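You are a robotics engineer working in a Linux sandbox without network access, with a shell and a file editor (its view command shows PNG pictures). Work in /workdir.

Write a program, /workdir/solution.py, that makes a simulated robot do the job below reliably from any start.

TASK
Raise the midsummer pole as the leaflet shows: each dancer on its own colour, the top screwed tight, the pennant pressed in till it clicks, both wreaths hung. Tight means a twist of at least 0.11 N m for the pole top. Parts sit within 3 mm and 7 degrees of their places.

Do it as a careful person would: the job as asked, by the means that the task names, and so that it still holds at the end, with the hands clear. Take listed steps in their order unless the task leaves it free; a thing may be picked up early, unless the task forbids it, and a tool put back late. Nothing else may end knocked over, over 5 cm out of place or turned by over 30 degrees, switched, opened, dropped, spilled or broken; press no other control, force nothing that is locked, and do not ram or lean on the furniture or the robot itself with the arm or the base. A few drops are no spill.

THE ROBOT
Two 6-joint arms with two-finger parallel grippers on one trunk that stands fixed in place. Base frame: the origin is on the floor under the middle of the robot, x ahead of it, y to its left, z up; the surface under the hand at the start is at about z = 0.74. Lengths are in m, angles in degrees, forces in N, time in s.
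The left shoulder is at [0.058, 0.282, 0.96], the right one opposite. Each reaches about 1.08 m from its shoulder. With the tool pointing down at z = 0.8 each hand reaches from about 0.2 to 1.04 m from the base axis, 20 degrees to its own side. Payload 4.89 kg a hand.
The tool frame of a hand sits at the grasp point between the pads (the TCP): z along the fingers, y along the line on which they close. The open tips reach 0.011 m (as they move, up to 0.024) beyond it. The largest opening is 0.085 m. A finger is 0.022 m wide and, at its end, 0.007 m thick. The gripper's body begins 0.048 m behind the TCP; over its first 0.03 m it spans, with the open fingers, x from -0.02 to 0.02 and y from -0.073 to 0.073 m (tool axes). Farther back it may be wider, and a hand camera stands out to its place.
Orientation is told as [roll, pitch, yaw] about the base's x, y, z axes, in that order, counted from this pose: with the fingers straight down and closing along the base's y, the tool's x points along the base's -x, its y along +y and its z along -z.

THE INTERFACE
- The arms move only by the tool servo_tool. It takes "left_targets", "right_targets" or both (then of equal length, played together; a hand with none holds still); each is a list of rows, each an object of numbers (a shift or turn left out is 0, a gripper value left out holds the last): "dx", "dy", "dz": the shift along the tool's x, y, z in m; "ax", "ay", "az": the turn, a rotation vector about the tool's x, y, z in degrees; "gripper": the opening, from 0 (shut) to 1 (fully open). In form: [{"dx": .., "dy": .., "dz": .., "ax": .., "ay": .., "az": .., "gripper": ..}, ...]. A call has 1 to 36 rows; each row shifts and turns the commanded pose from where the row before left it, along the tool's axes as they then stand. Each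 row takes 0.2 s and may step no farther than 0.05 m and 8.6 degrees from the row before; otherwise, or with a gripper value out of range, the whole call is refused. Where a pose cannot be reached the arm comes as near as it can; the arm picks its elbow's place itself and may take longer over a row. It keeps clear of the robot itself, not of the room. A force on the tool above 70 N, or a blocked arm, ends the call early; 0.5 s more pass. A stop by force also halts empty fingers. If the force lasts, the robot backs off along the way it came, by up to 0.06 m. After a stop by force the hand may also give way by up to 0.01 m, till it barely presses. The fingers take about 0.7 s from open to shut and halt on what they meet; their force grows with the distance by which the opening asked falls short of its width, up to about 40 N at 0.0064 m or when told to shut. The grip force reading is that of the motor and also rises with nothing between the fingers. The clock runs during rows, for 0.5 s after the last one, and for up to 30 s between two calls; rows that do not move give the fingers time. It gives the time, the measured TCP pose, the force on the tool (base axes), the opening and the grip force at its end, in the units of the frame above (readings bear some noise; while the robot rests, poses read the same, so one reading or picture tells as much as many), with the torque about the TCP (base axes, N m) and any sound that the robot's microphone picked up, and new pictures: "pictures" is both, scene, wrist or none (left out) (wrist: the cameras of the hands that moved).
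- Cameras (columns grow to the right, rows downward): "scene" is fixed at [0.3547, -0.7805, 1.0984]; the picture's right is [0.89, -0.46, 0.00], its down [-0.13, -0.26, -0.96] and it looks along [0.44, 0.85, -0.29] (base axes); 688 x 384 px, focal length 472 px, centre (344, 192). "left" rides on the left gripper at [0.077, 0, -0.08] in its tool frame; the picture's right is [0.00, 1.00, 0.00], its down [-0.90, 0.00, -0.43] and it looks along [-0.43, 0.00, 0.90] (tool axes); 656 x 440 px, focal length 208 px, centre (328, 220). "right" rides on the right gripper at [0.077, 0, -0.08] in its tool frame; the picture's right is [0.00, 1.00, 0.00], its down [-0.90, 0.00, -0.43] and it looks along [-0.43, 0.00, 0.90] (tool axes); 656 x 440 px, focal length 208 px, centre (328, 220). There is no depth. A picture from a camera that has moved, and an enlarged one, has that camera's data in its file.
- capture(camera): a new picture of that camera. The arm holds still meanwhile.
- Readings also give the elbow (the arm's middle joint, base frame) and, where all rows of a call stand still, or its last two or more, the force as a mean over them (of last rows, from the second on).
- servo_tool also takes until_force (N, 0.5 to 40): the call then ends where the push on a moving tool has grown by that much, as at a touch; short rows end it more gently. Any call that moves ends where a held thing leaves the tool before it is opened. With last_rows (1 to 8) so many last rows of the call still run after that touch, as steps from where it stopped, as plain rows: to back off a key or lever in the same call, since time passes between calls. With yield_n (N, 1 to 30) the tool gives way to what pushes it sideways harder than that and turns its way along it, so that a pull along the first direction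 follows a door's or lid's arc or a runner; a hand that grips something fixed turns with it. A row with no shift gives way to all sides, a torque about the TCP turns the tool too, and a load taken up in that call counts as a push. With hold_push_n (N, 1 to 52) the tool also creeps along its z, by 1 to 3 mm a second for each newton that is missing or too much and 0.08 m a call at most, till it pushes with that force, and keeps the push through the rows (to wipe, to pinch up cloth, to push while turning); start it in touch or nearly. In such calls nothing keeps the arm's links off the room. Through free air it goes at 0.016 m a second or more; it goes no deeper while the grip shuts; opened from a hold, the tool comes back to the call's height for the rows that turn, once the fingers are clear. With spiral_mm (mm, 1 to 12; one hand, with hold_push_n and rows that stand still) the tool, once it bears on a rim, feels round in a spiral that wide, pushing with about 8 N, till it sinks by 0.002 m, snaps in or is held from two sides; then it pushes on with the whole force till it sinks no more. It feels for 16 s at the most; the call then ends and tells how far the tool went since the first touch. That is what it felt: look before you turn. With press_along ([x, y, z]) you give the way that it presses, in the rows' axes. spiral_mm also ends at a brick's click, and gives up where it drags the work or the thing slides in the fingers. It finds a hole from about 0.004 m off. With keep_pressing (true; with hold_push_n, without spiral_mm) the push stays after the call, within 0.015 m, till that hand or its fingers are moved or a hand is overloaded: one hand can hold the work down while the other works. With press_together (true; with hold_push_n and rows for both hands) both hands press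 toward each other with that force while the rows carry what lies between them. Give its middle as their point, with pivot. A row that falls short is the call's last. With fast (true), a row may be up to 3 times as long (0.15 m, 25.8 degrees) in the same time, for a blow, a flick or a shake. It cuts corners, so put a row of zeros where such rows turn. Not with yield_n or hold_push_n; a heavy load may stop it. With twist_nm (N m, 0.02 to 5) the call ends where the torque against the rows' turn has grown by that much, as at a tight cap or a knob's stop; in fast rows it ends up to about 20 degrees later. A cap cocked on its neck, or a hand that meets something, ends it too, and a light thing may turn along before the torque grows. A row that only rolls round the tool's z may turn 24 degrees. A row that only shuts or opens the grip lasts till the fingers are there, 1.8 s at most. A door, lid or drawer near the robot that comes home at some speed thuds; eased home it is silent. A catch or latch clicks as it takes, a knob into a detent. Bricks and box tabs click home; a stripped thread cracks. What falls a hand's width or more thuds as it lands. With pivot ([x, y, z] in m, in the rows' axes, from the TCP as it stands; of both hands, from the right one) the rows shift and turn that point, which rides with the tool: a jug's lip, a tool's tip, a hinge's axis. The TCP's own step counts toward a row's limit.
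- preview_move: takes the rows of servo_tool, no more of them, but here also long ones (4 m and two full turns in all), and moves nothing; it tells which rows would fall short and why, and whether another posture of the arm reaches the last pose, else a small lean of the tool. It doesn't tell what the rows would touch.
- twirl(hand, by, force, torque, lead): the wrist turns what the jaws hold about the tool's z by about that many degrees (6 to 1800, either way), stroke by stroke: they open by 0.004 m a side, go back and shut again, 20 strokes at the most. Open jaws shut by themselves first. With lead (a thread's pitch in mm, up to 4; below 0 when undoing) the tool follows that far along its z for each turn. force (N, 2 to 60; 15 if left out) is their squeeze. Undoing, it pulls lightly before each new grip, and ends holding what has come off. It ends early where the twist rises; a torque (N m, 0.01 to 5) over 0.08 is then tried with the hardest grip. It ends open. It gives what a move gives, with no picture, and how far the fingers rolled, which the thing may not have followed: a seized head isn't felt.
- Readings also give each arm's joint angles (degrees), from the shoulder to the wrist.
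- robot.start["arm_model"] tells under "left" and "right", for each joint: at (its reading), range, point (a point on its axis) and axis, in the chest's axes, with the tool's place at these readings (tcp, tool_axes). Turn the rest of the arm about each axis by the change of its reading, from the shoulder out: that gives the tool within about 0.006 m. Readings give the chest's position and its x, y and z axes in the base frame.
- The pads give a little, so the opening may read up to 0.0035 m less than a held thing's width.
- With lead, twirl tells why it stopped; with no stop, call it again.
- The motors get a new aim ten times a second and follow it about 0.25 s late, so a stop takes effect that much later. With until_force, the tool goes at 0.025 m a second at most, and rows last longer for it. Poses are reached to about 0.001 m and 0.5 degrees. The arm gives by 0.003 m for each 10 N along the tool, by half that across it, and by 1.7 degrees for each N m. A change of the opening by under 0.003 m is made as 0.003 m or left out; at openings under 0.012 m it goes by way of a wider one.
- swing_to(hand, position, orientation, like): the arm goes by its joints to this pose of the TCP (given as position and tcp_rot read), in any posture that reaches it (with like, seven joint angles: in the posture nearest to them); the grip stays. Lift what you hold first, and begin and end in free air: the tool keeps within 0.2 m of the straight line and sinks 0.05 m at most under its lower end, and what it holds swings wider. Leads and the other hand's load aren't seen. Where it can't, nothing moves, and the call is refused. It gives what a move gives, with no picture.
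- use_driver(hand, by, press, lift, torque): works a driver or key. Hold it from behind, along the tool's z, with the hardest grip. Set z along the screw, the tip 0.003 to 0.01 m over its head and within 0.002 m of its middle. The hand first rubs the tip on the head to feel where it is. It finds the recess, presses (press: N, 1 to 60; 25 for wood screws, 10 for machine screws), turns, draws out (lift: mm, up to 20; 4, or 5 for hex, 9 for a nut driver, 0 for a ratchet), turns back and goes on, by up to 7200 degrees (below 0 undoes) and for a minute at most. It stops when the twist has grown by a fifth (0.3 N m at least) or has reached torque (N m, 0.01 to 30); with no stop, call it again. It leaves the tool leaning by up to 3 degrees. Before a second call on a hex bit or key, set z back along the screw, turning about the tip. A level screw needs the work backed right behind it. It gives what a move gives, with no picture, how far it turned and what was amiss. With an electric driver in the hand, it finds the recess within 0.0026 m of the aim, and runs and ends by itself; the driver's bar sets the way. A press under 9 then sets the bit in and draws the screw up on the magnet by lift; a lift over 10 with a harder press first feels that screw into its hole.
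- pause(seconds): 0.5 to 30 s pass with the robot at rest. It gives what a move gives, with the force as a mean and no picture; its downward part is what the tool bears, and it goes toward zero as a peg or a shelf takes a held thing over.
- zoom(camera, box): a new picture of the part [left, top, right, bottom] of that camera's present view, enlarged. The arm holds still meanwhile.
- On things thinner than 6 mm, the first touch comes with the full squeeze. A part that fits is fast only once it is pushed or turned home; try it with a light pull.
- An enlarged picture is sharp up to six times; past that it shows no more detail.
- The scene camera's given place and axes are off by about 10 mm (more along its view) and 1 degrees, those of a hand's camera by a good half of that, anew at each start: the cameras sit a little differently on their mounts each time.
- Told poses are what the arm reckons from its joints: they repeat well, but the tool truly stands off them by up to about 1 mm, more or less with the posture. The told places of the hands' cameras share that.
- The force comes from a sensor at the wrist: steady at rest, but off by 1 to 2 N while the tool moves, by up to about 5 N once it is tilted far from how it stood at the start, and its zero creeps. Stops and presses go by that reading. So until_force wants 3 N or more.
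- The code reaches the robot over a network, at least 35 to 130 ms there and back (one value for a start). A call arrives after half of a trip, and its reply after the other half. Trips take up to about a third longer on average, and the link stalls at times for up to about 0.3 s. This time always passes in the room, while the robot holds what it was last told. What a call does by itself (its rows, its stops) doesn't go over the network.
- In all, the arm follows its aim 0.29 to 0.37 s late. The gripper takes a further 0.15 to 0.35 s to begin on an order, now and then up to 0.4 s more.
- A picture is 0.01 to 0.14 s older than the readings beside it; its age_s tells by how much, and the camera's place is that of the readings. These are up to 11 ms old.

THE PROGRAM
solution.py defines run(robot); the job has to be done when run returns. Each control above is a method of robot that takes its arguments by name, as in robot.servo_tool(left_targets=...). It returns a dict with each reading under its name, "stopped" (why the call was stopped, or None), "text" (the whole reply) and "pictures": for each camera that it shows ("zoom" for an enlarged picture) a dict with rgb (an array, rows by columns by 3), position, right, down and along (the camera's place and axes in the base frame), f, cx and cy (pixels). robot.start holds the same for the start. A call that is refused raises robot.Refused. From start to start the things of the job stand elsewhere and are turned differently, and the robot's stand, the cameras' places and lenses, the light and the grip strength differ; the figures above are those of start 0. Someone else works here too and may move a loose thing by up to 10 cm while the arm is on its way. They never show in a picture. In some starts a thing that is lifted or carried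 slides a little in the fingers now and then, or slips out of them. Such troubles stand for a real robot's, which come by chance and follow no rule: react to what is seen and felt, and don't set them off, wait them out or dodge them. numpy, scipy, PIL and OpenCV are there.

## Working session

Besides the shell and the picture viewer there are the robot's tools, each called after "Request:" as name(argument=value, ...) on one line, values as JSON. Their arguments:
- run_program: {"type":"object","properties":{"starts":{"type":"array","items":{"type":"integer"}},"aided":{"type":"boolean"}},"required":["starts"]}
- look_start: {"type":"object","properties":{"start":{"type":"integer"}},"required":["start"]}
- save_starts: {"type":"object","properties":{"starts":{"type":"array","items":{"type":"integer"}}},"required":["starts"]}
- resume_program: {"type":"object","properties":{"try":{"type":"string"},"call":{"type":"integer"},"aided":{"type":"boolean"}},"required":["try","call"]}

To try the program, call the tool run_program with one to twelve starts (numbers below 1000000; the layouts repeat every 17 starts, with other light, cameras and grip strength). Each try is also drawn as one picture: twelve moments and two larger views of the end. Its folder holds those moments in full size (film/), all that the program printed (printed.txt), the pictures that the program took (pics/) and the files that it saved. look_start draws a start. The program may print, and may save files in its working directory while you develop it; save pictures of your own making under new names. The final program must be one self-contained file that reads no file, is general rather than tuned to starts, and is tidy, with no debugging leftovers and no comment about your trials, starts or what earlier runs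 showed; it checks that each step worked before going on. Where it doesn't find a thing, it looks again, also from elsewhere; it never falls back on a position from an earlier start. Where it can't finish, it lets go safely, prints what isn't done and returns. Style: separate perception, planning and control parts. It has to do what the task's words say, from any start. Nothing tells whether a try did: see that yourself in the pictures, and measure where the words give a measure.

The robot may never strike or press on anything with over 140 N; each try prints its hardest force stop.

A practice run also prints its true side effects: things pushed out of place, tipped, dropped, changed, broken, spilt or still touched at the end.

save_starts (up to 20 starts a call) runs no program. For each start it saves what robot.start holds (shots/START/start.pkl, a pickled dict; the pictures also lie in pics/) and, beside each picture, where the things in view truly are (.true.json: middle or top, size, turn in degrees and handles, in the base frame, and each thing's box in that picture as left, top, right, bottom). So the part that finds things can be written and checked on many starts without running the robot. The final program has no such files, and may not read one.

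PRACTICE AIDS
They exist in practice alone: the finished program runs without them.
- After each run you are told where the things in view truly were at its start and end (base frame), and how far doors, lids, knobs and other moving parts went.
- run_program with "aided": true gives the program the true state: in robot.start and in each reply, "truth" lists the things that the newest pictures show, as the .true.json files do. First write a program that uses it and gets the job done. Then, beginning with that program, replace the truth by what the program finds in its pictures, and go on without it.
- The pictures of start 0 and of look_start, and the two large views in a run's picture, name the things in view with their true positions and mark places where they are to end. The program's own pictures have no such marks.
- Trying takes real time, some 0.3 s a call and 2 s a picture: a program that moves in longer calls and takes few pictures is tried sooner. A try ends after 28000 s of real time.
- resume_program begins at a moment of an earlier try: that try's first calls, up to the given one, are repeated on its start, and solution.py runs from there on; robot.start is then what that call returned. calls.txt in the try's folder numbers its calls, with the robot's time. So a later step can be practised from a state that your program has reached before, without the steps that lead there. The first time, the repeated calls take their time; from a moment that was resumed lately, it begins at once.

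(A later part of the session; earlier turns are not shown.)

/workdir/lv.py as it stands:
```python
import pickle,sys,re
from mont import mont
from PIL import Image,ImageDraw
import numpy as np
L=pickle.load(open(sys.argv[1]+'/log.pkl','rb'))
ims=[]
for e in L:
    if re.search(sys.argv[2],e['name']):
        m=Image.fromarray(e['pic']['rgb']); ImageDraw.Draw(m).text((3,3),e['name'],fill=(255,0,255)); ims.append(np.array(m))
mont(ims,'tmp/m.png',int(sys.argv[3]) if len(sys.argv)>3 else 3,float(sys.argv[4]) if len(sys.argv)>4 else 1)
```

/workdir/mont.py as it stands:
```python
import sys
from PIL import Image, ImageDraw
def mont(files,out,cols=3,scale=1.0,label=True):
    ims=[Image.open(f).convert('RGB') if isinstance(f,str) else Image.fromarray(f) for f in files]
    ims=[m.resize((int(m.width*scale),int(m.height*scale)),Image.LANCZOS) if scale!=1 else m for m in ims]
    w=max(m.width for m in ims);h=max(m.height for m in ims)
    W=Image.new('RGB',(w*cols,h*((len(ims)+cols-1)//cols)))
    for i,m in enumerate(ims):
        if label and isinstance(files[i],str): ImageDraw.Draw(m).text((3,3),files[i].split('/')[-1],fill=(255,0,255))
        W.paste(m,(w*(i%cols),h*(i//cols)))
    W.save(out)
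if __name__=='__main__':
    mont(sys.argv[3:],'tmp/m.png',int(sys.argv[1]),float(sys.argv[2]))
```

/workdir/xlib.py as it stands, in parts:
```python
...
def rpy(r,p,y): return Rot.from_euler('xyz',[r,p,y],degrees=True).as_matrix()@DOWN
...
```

View /workdir/tmp/m.png

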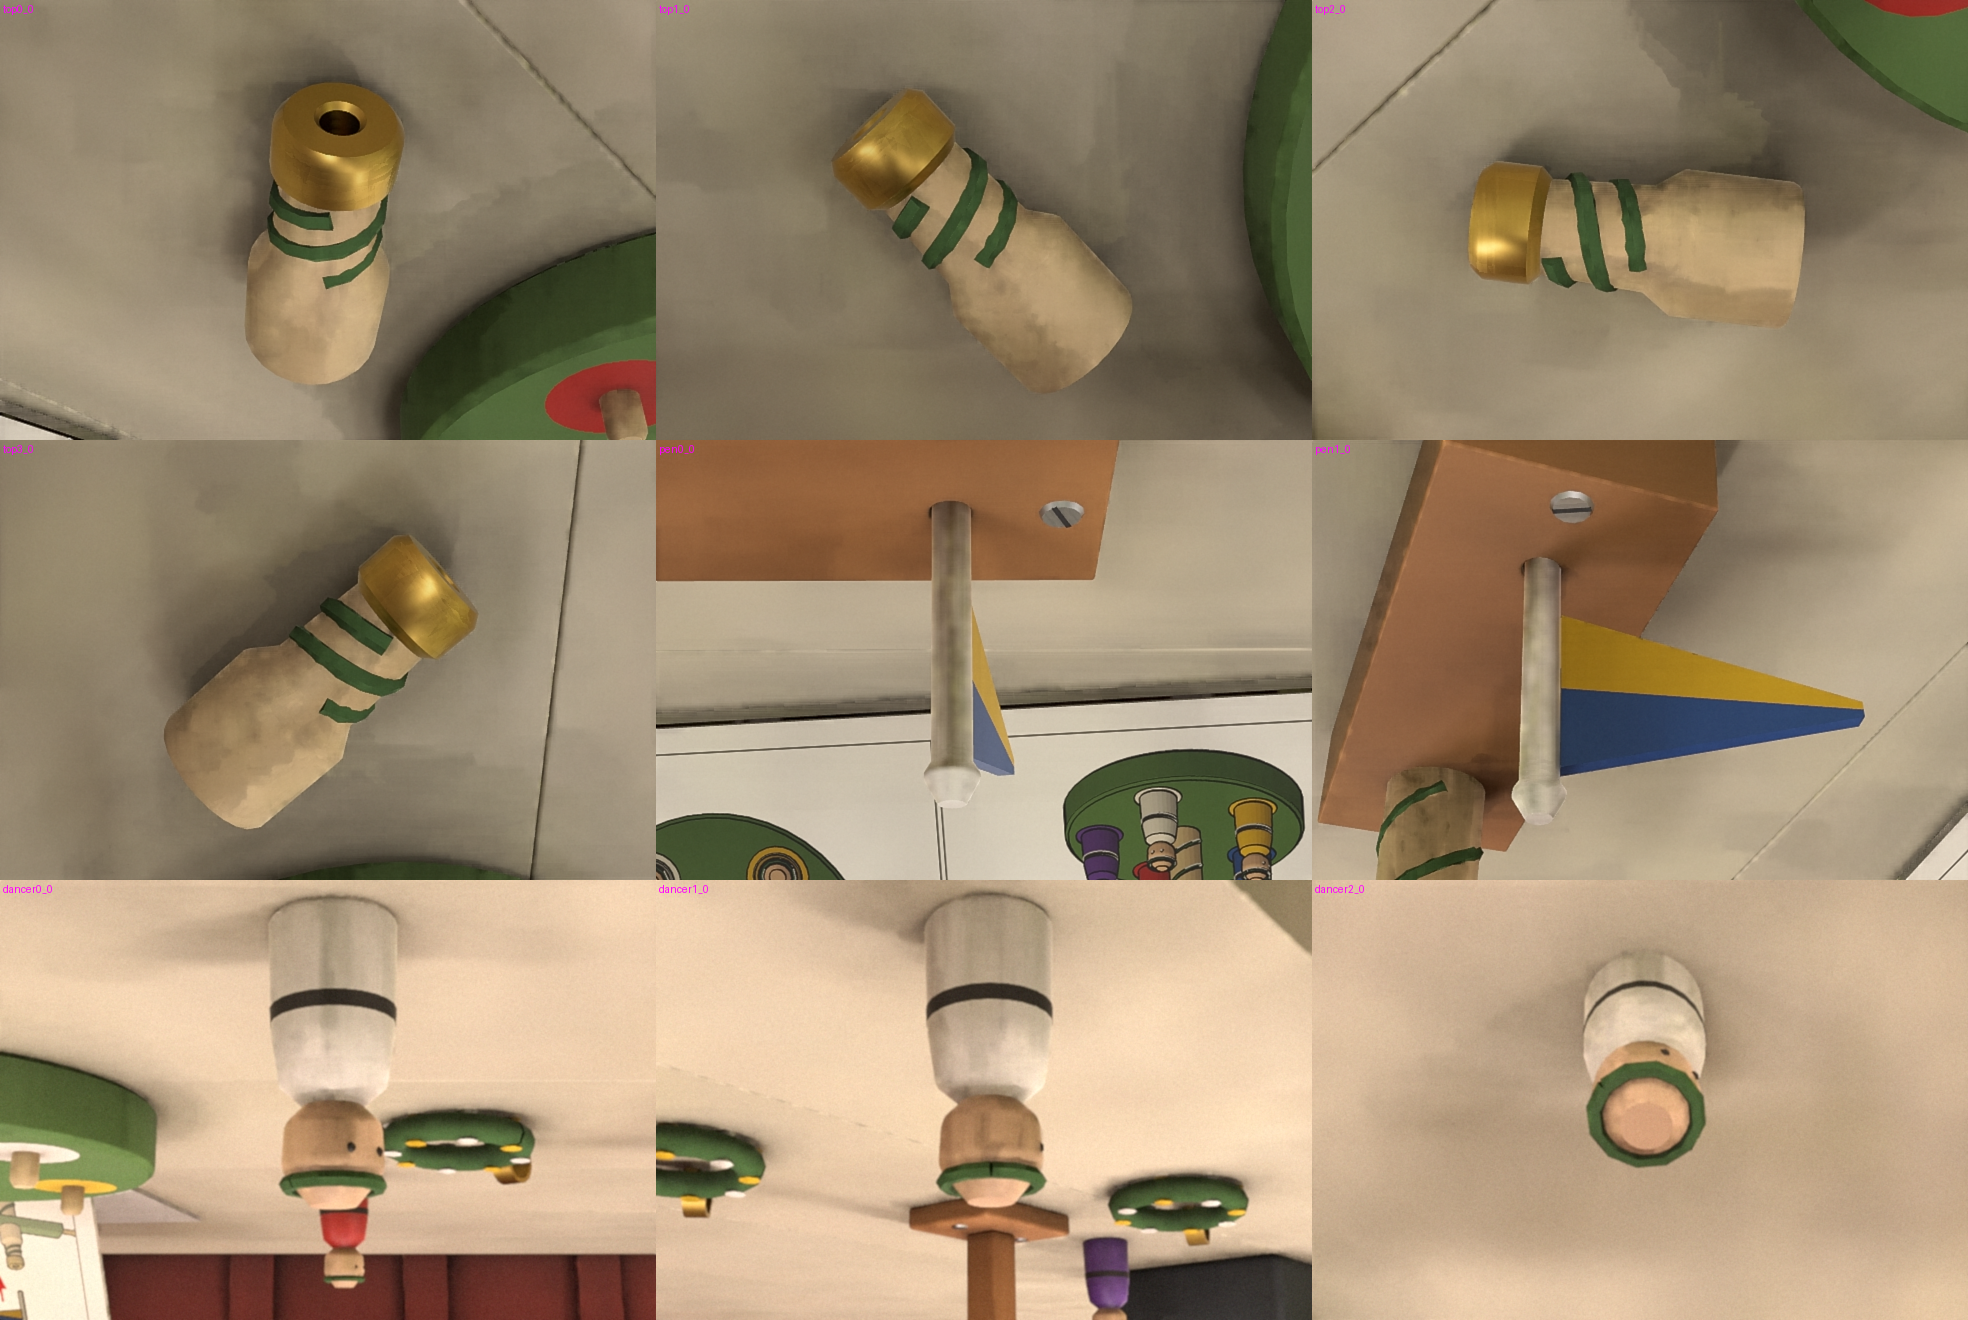

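```bash
cd /workdir; R=runs/004_start0; python3 lv.py $R "bar|pole0|pole1_1|wreath" 3 1; cp tmp/m.png tmp/m2.png; python3 lv.py $R "hand|shut" 3 0.9
```

```text
(no output)
```

View /workdir/tmp/m2.png

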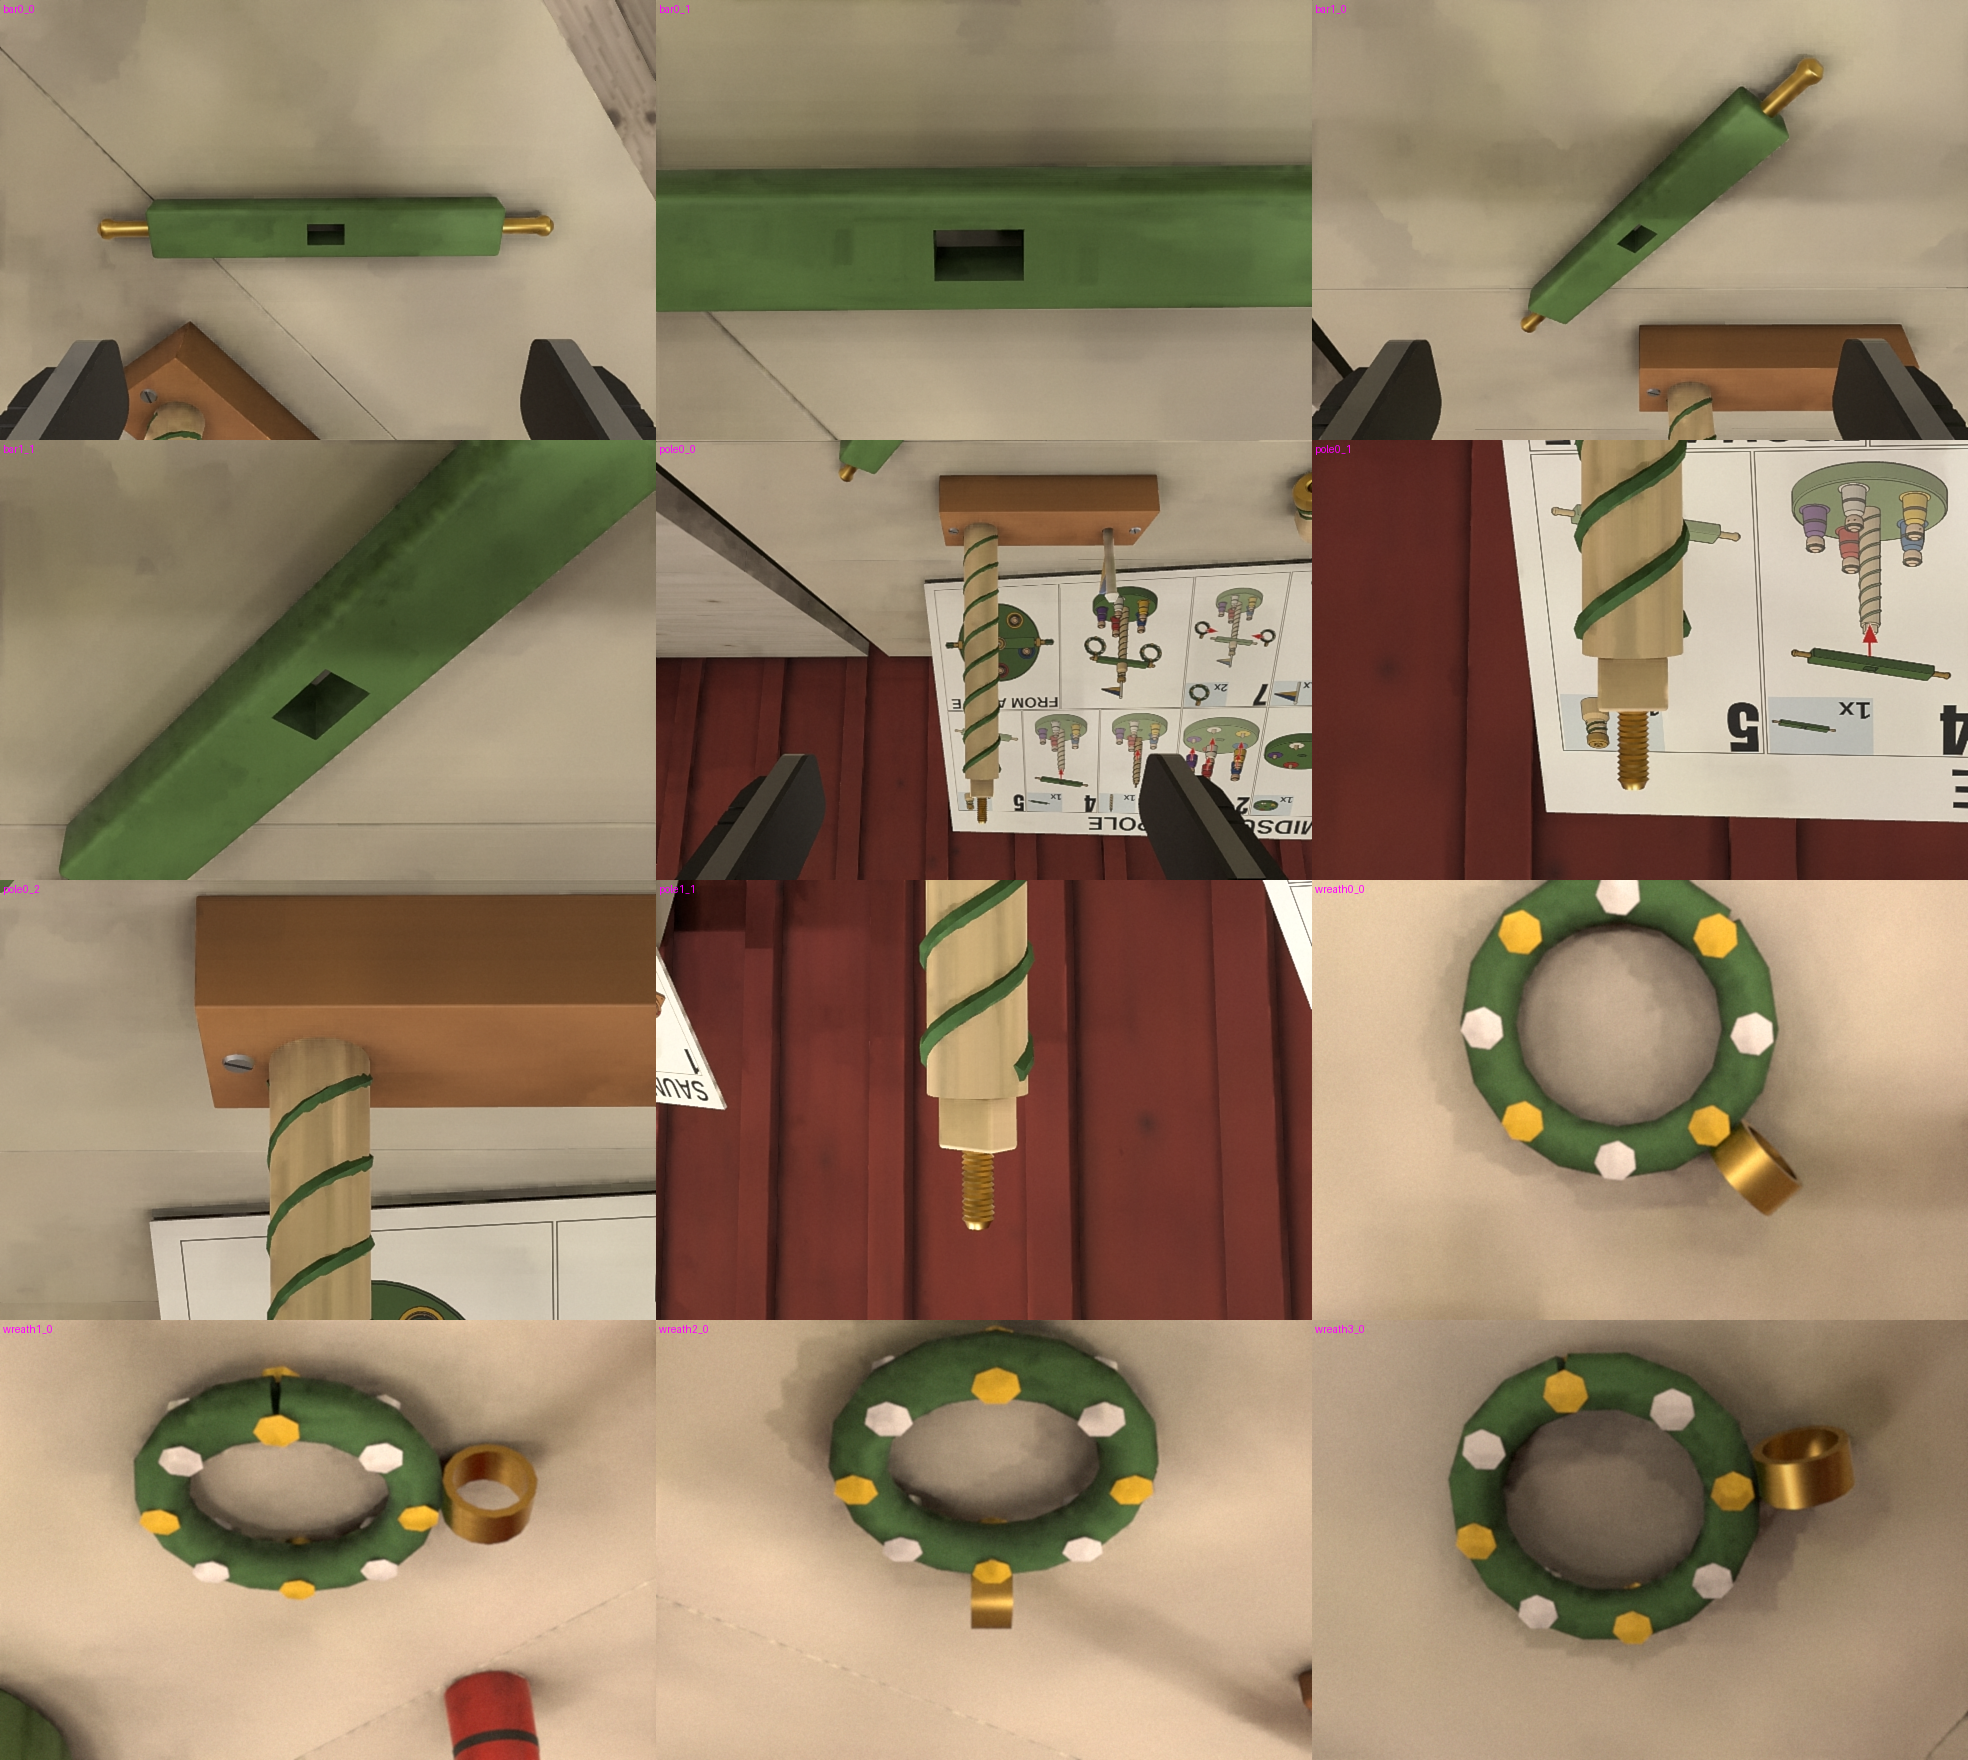

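View /workdir/tmp/m.png

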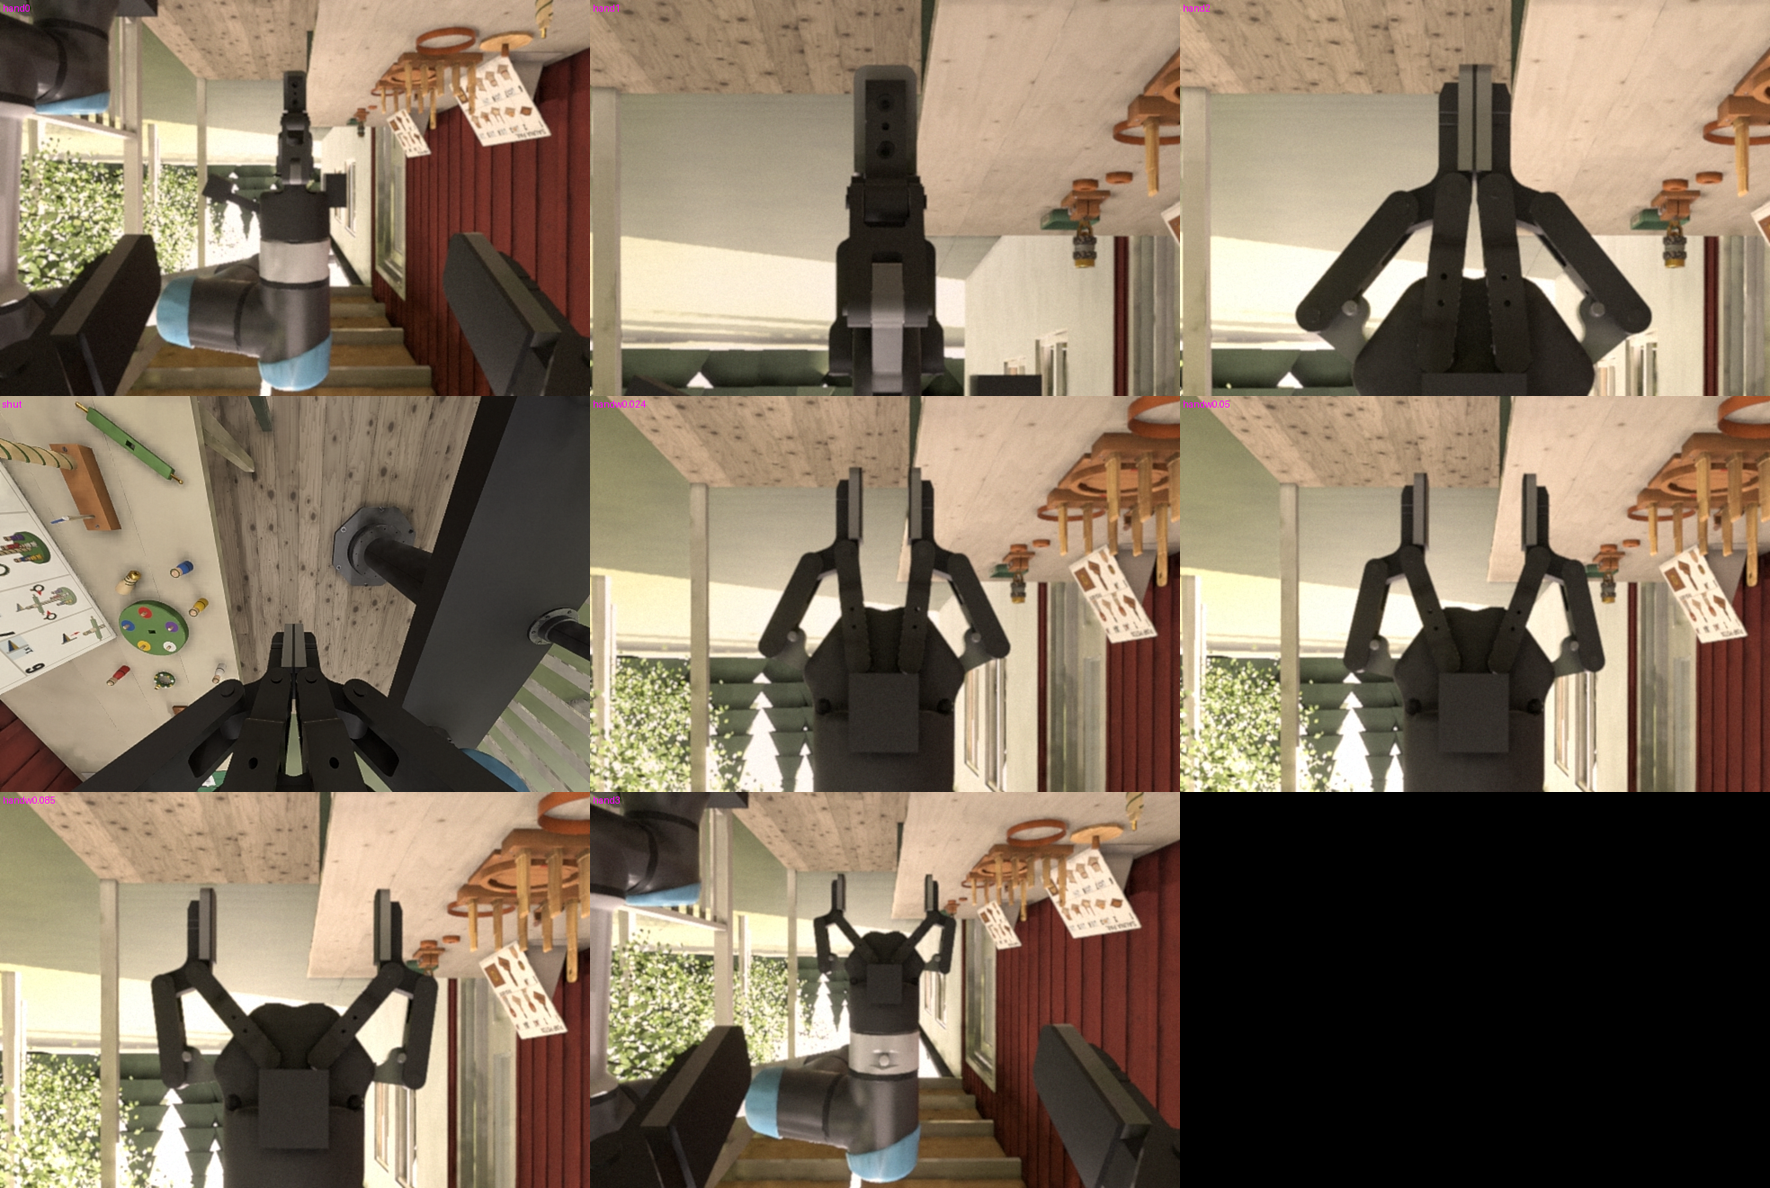

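```bash
cd /workdir; python3 - <<'E'
import pickle,numpy as np
from scipy.spatial.transform import Rotation as Rot
from xlib import rpy
np.set_printoptions(precision=2,suppress=True,linewidth=150)
for h in ('left','right'):
    A=[]
    for e in pickle.load(open('runs/004_start0/log.pkl','rb')):
        if e['h']!=h or 'hand' in e['name']: continue
        q=e['pic']; p,R=e['pose']; C=np.array([q['right'],q['down'],q['along']]).T
        A.append([*(R.T@(q['position']-p)*1e3), *Rot.from_matrix(R.T@C).as_euler('ZXY',degrees=True)])
    A=np.array(A); print(h,A.mean(0),A.std(0)); print(A[:9])
for s in range(0,17,3):
    d=pickle.load(open(f'shots/{s}/start.pkl','rb'))
    for h in ('left','right'):
        q=d['pictures'][h]; p=np.array(d[h+'_position']); R=rpy(*d[h+'_tcp_rot']);C=np.array([q['right'],q['down'],q['along']]).T
        print(s,h,R.T@(q['position']-p)*1e3, Rot.from_matrix(R.T@C).as_euler('ZXY',degrees=True), (np.array(d['arm_model'][h]['tcp'])+d['chest position']-p)*1e3)
E
```

```text
left [ 76.51   0.42 -78.62  89.96 -25.4   -0.03] [0.61 0.73 0.19 0.05 0.06 0.08]
[[ 75.8    0.4  -78.8   89.93 -25.33  -0.05]
 [ 76.14  -1.02 -78.57  90.04 -25.42   0.13]
 [ 76.49   1.01 -78.43  89.87 -25.48  -0.15]
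 [ 77.6    1.17 -78.86  89.96 -25.51  -0.08]
 [ 76.62   1.01 -78.4   89.95 -25.34  -0.03]
 [ 75.83   0.47 -78.51  89.95 -25.34   0.  ]
 [ 77.14   0.47 -78.29  89.99 -25.34  -0.02]
 [ 77.06  -0.62 -78.6   90.05 -25.46   0.05]
 [ 76.     0.52 -78.9   89.98 -25.37  -0.05]]
right [ 76.35   0.02 -80.15  89.98 -25.4    0.04] [0.28 0.47 0.33 0.04 0.04 0.08]
[[ 76.5    0.33 -80.7   90.   -25.38  -0.04]
 [ 76.5   -0.27 -80.07  90.   -25.42   0.09]
 [ 76.56   0.86 -80.6   89.94 -25.38  -0.14]
 [ 77.07  -0.73 -80.37  89.99 -25.47   0.13]
 [ 76.02  -0.21 -80.09  90.02 -25.41   0.1 ]
 [ 76.18  -0.16 -79.94  89.96 -25.35   0.  ]
 [ 76.08   0.01 -79.92  89.98 -25.42  -0.  ]
 [ 76.56  -0.42 -80.26  90.   -25.43   0.08]
 [ 76.54   0.43 -80.47  90.   -25.43   0.03]]
0 left [ 76.    0.  -78.7] [ 89.92 -25.36  -0.04] [ 0.  -0.3  0.2]
0 right [ 76.1    0.03 -80.5 ] [ 89.98 -25.39  -0.06] [ 0.1 -0.1  0.1]
3 left [ 77.7  -0.2 -79. ] [ 89.83 -25.55   0.01] [-0.2 -0.  -0.2]
3 right [ 77.5   0.2 -80.7] [ 89.86 -25.48   0.05] [-0.1  0.2  0.1]
6 left [ 76.2  -0.4 -79. ] [ 89.96 -25.52  -0.06] [ 0.  -0.1  0. ]
6 right [ 76.4  -0.1 -80.2] [ 89.97 -25.49  -0.07] [0.  0.2 0.1]
9 left [ 77.6   0.1 -79.2] [ 89.97 -25.53  -0.03] [-0.  -0.1  0. ]
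9 right [ 77.3   0.  -80.1] [ 90.03 -25.56  -0.02] [-0.  -0.2 -0.2]
12 left [ 78.    0.6 -78.9] [ 90.08 -25.45  -0.04] [-0.2  0.2 -0. ]
12 right [ 77.36   0.3  -80.34] [ 90.02 -25.47   0.02] [-0.2  0.1  0. ]
15 left [ 76.5  -1.2 -78.7] [ 90.   -25.53   0.1 ] [-0.1 -0.1 -0.2]
15 right [ 76.84  -0.7  -80.17] [ 90.01 -25.56   0.07] [ 0.1  0.  -0.3]
```

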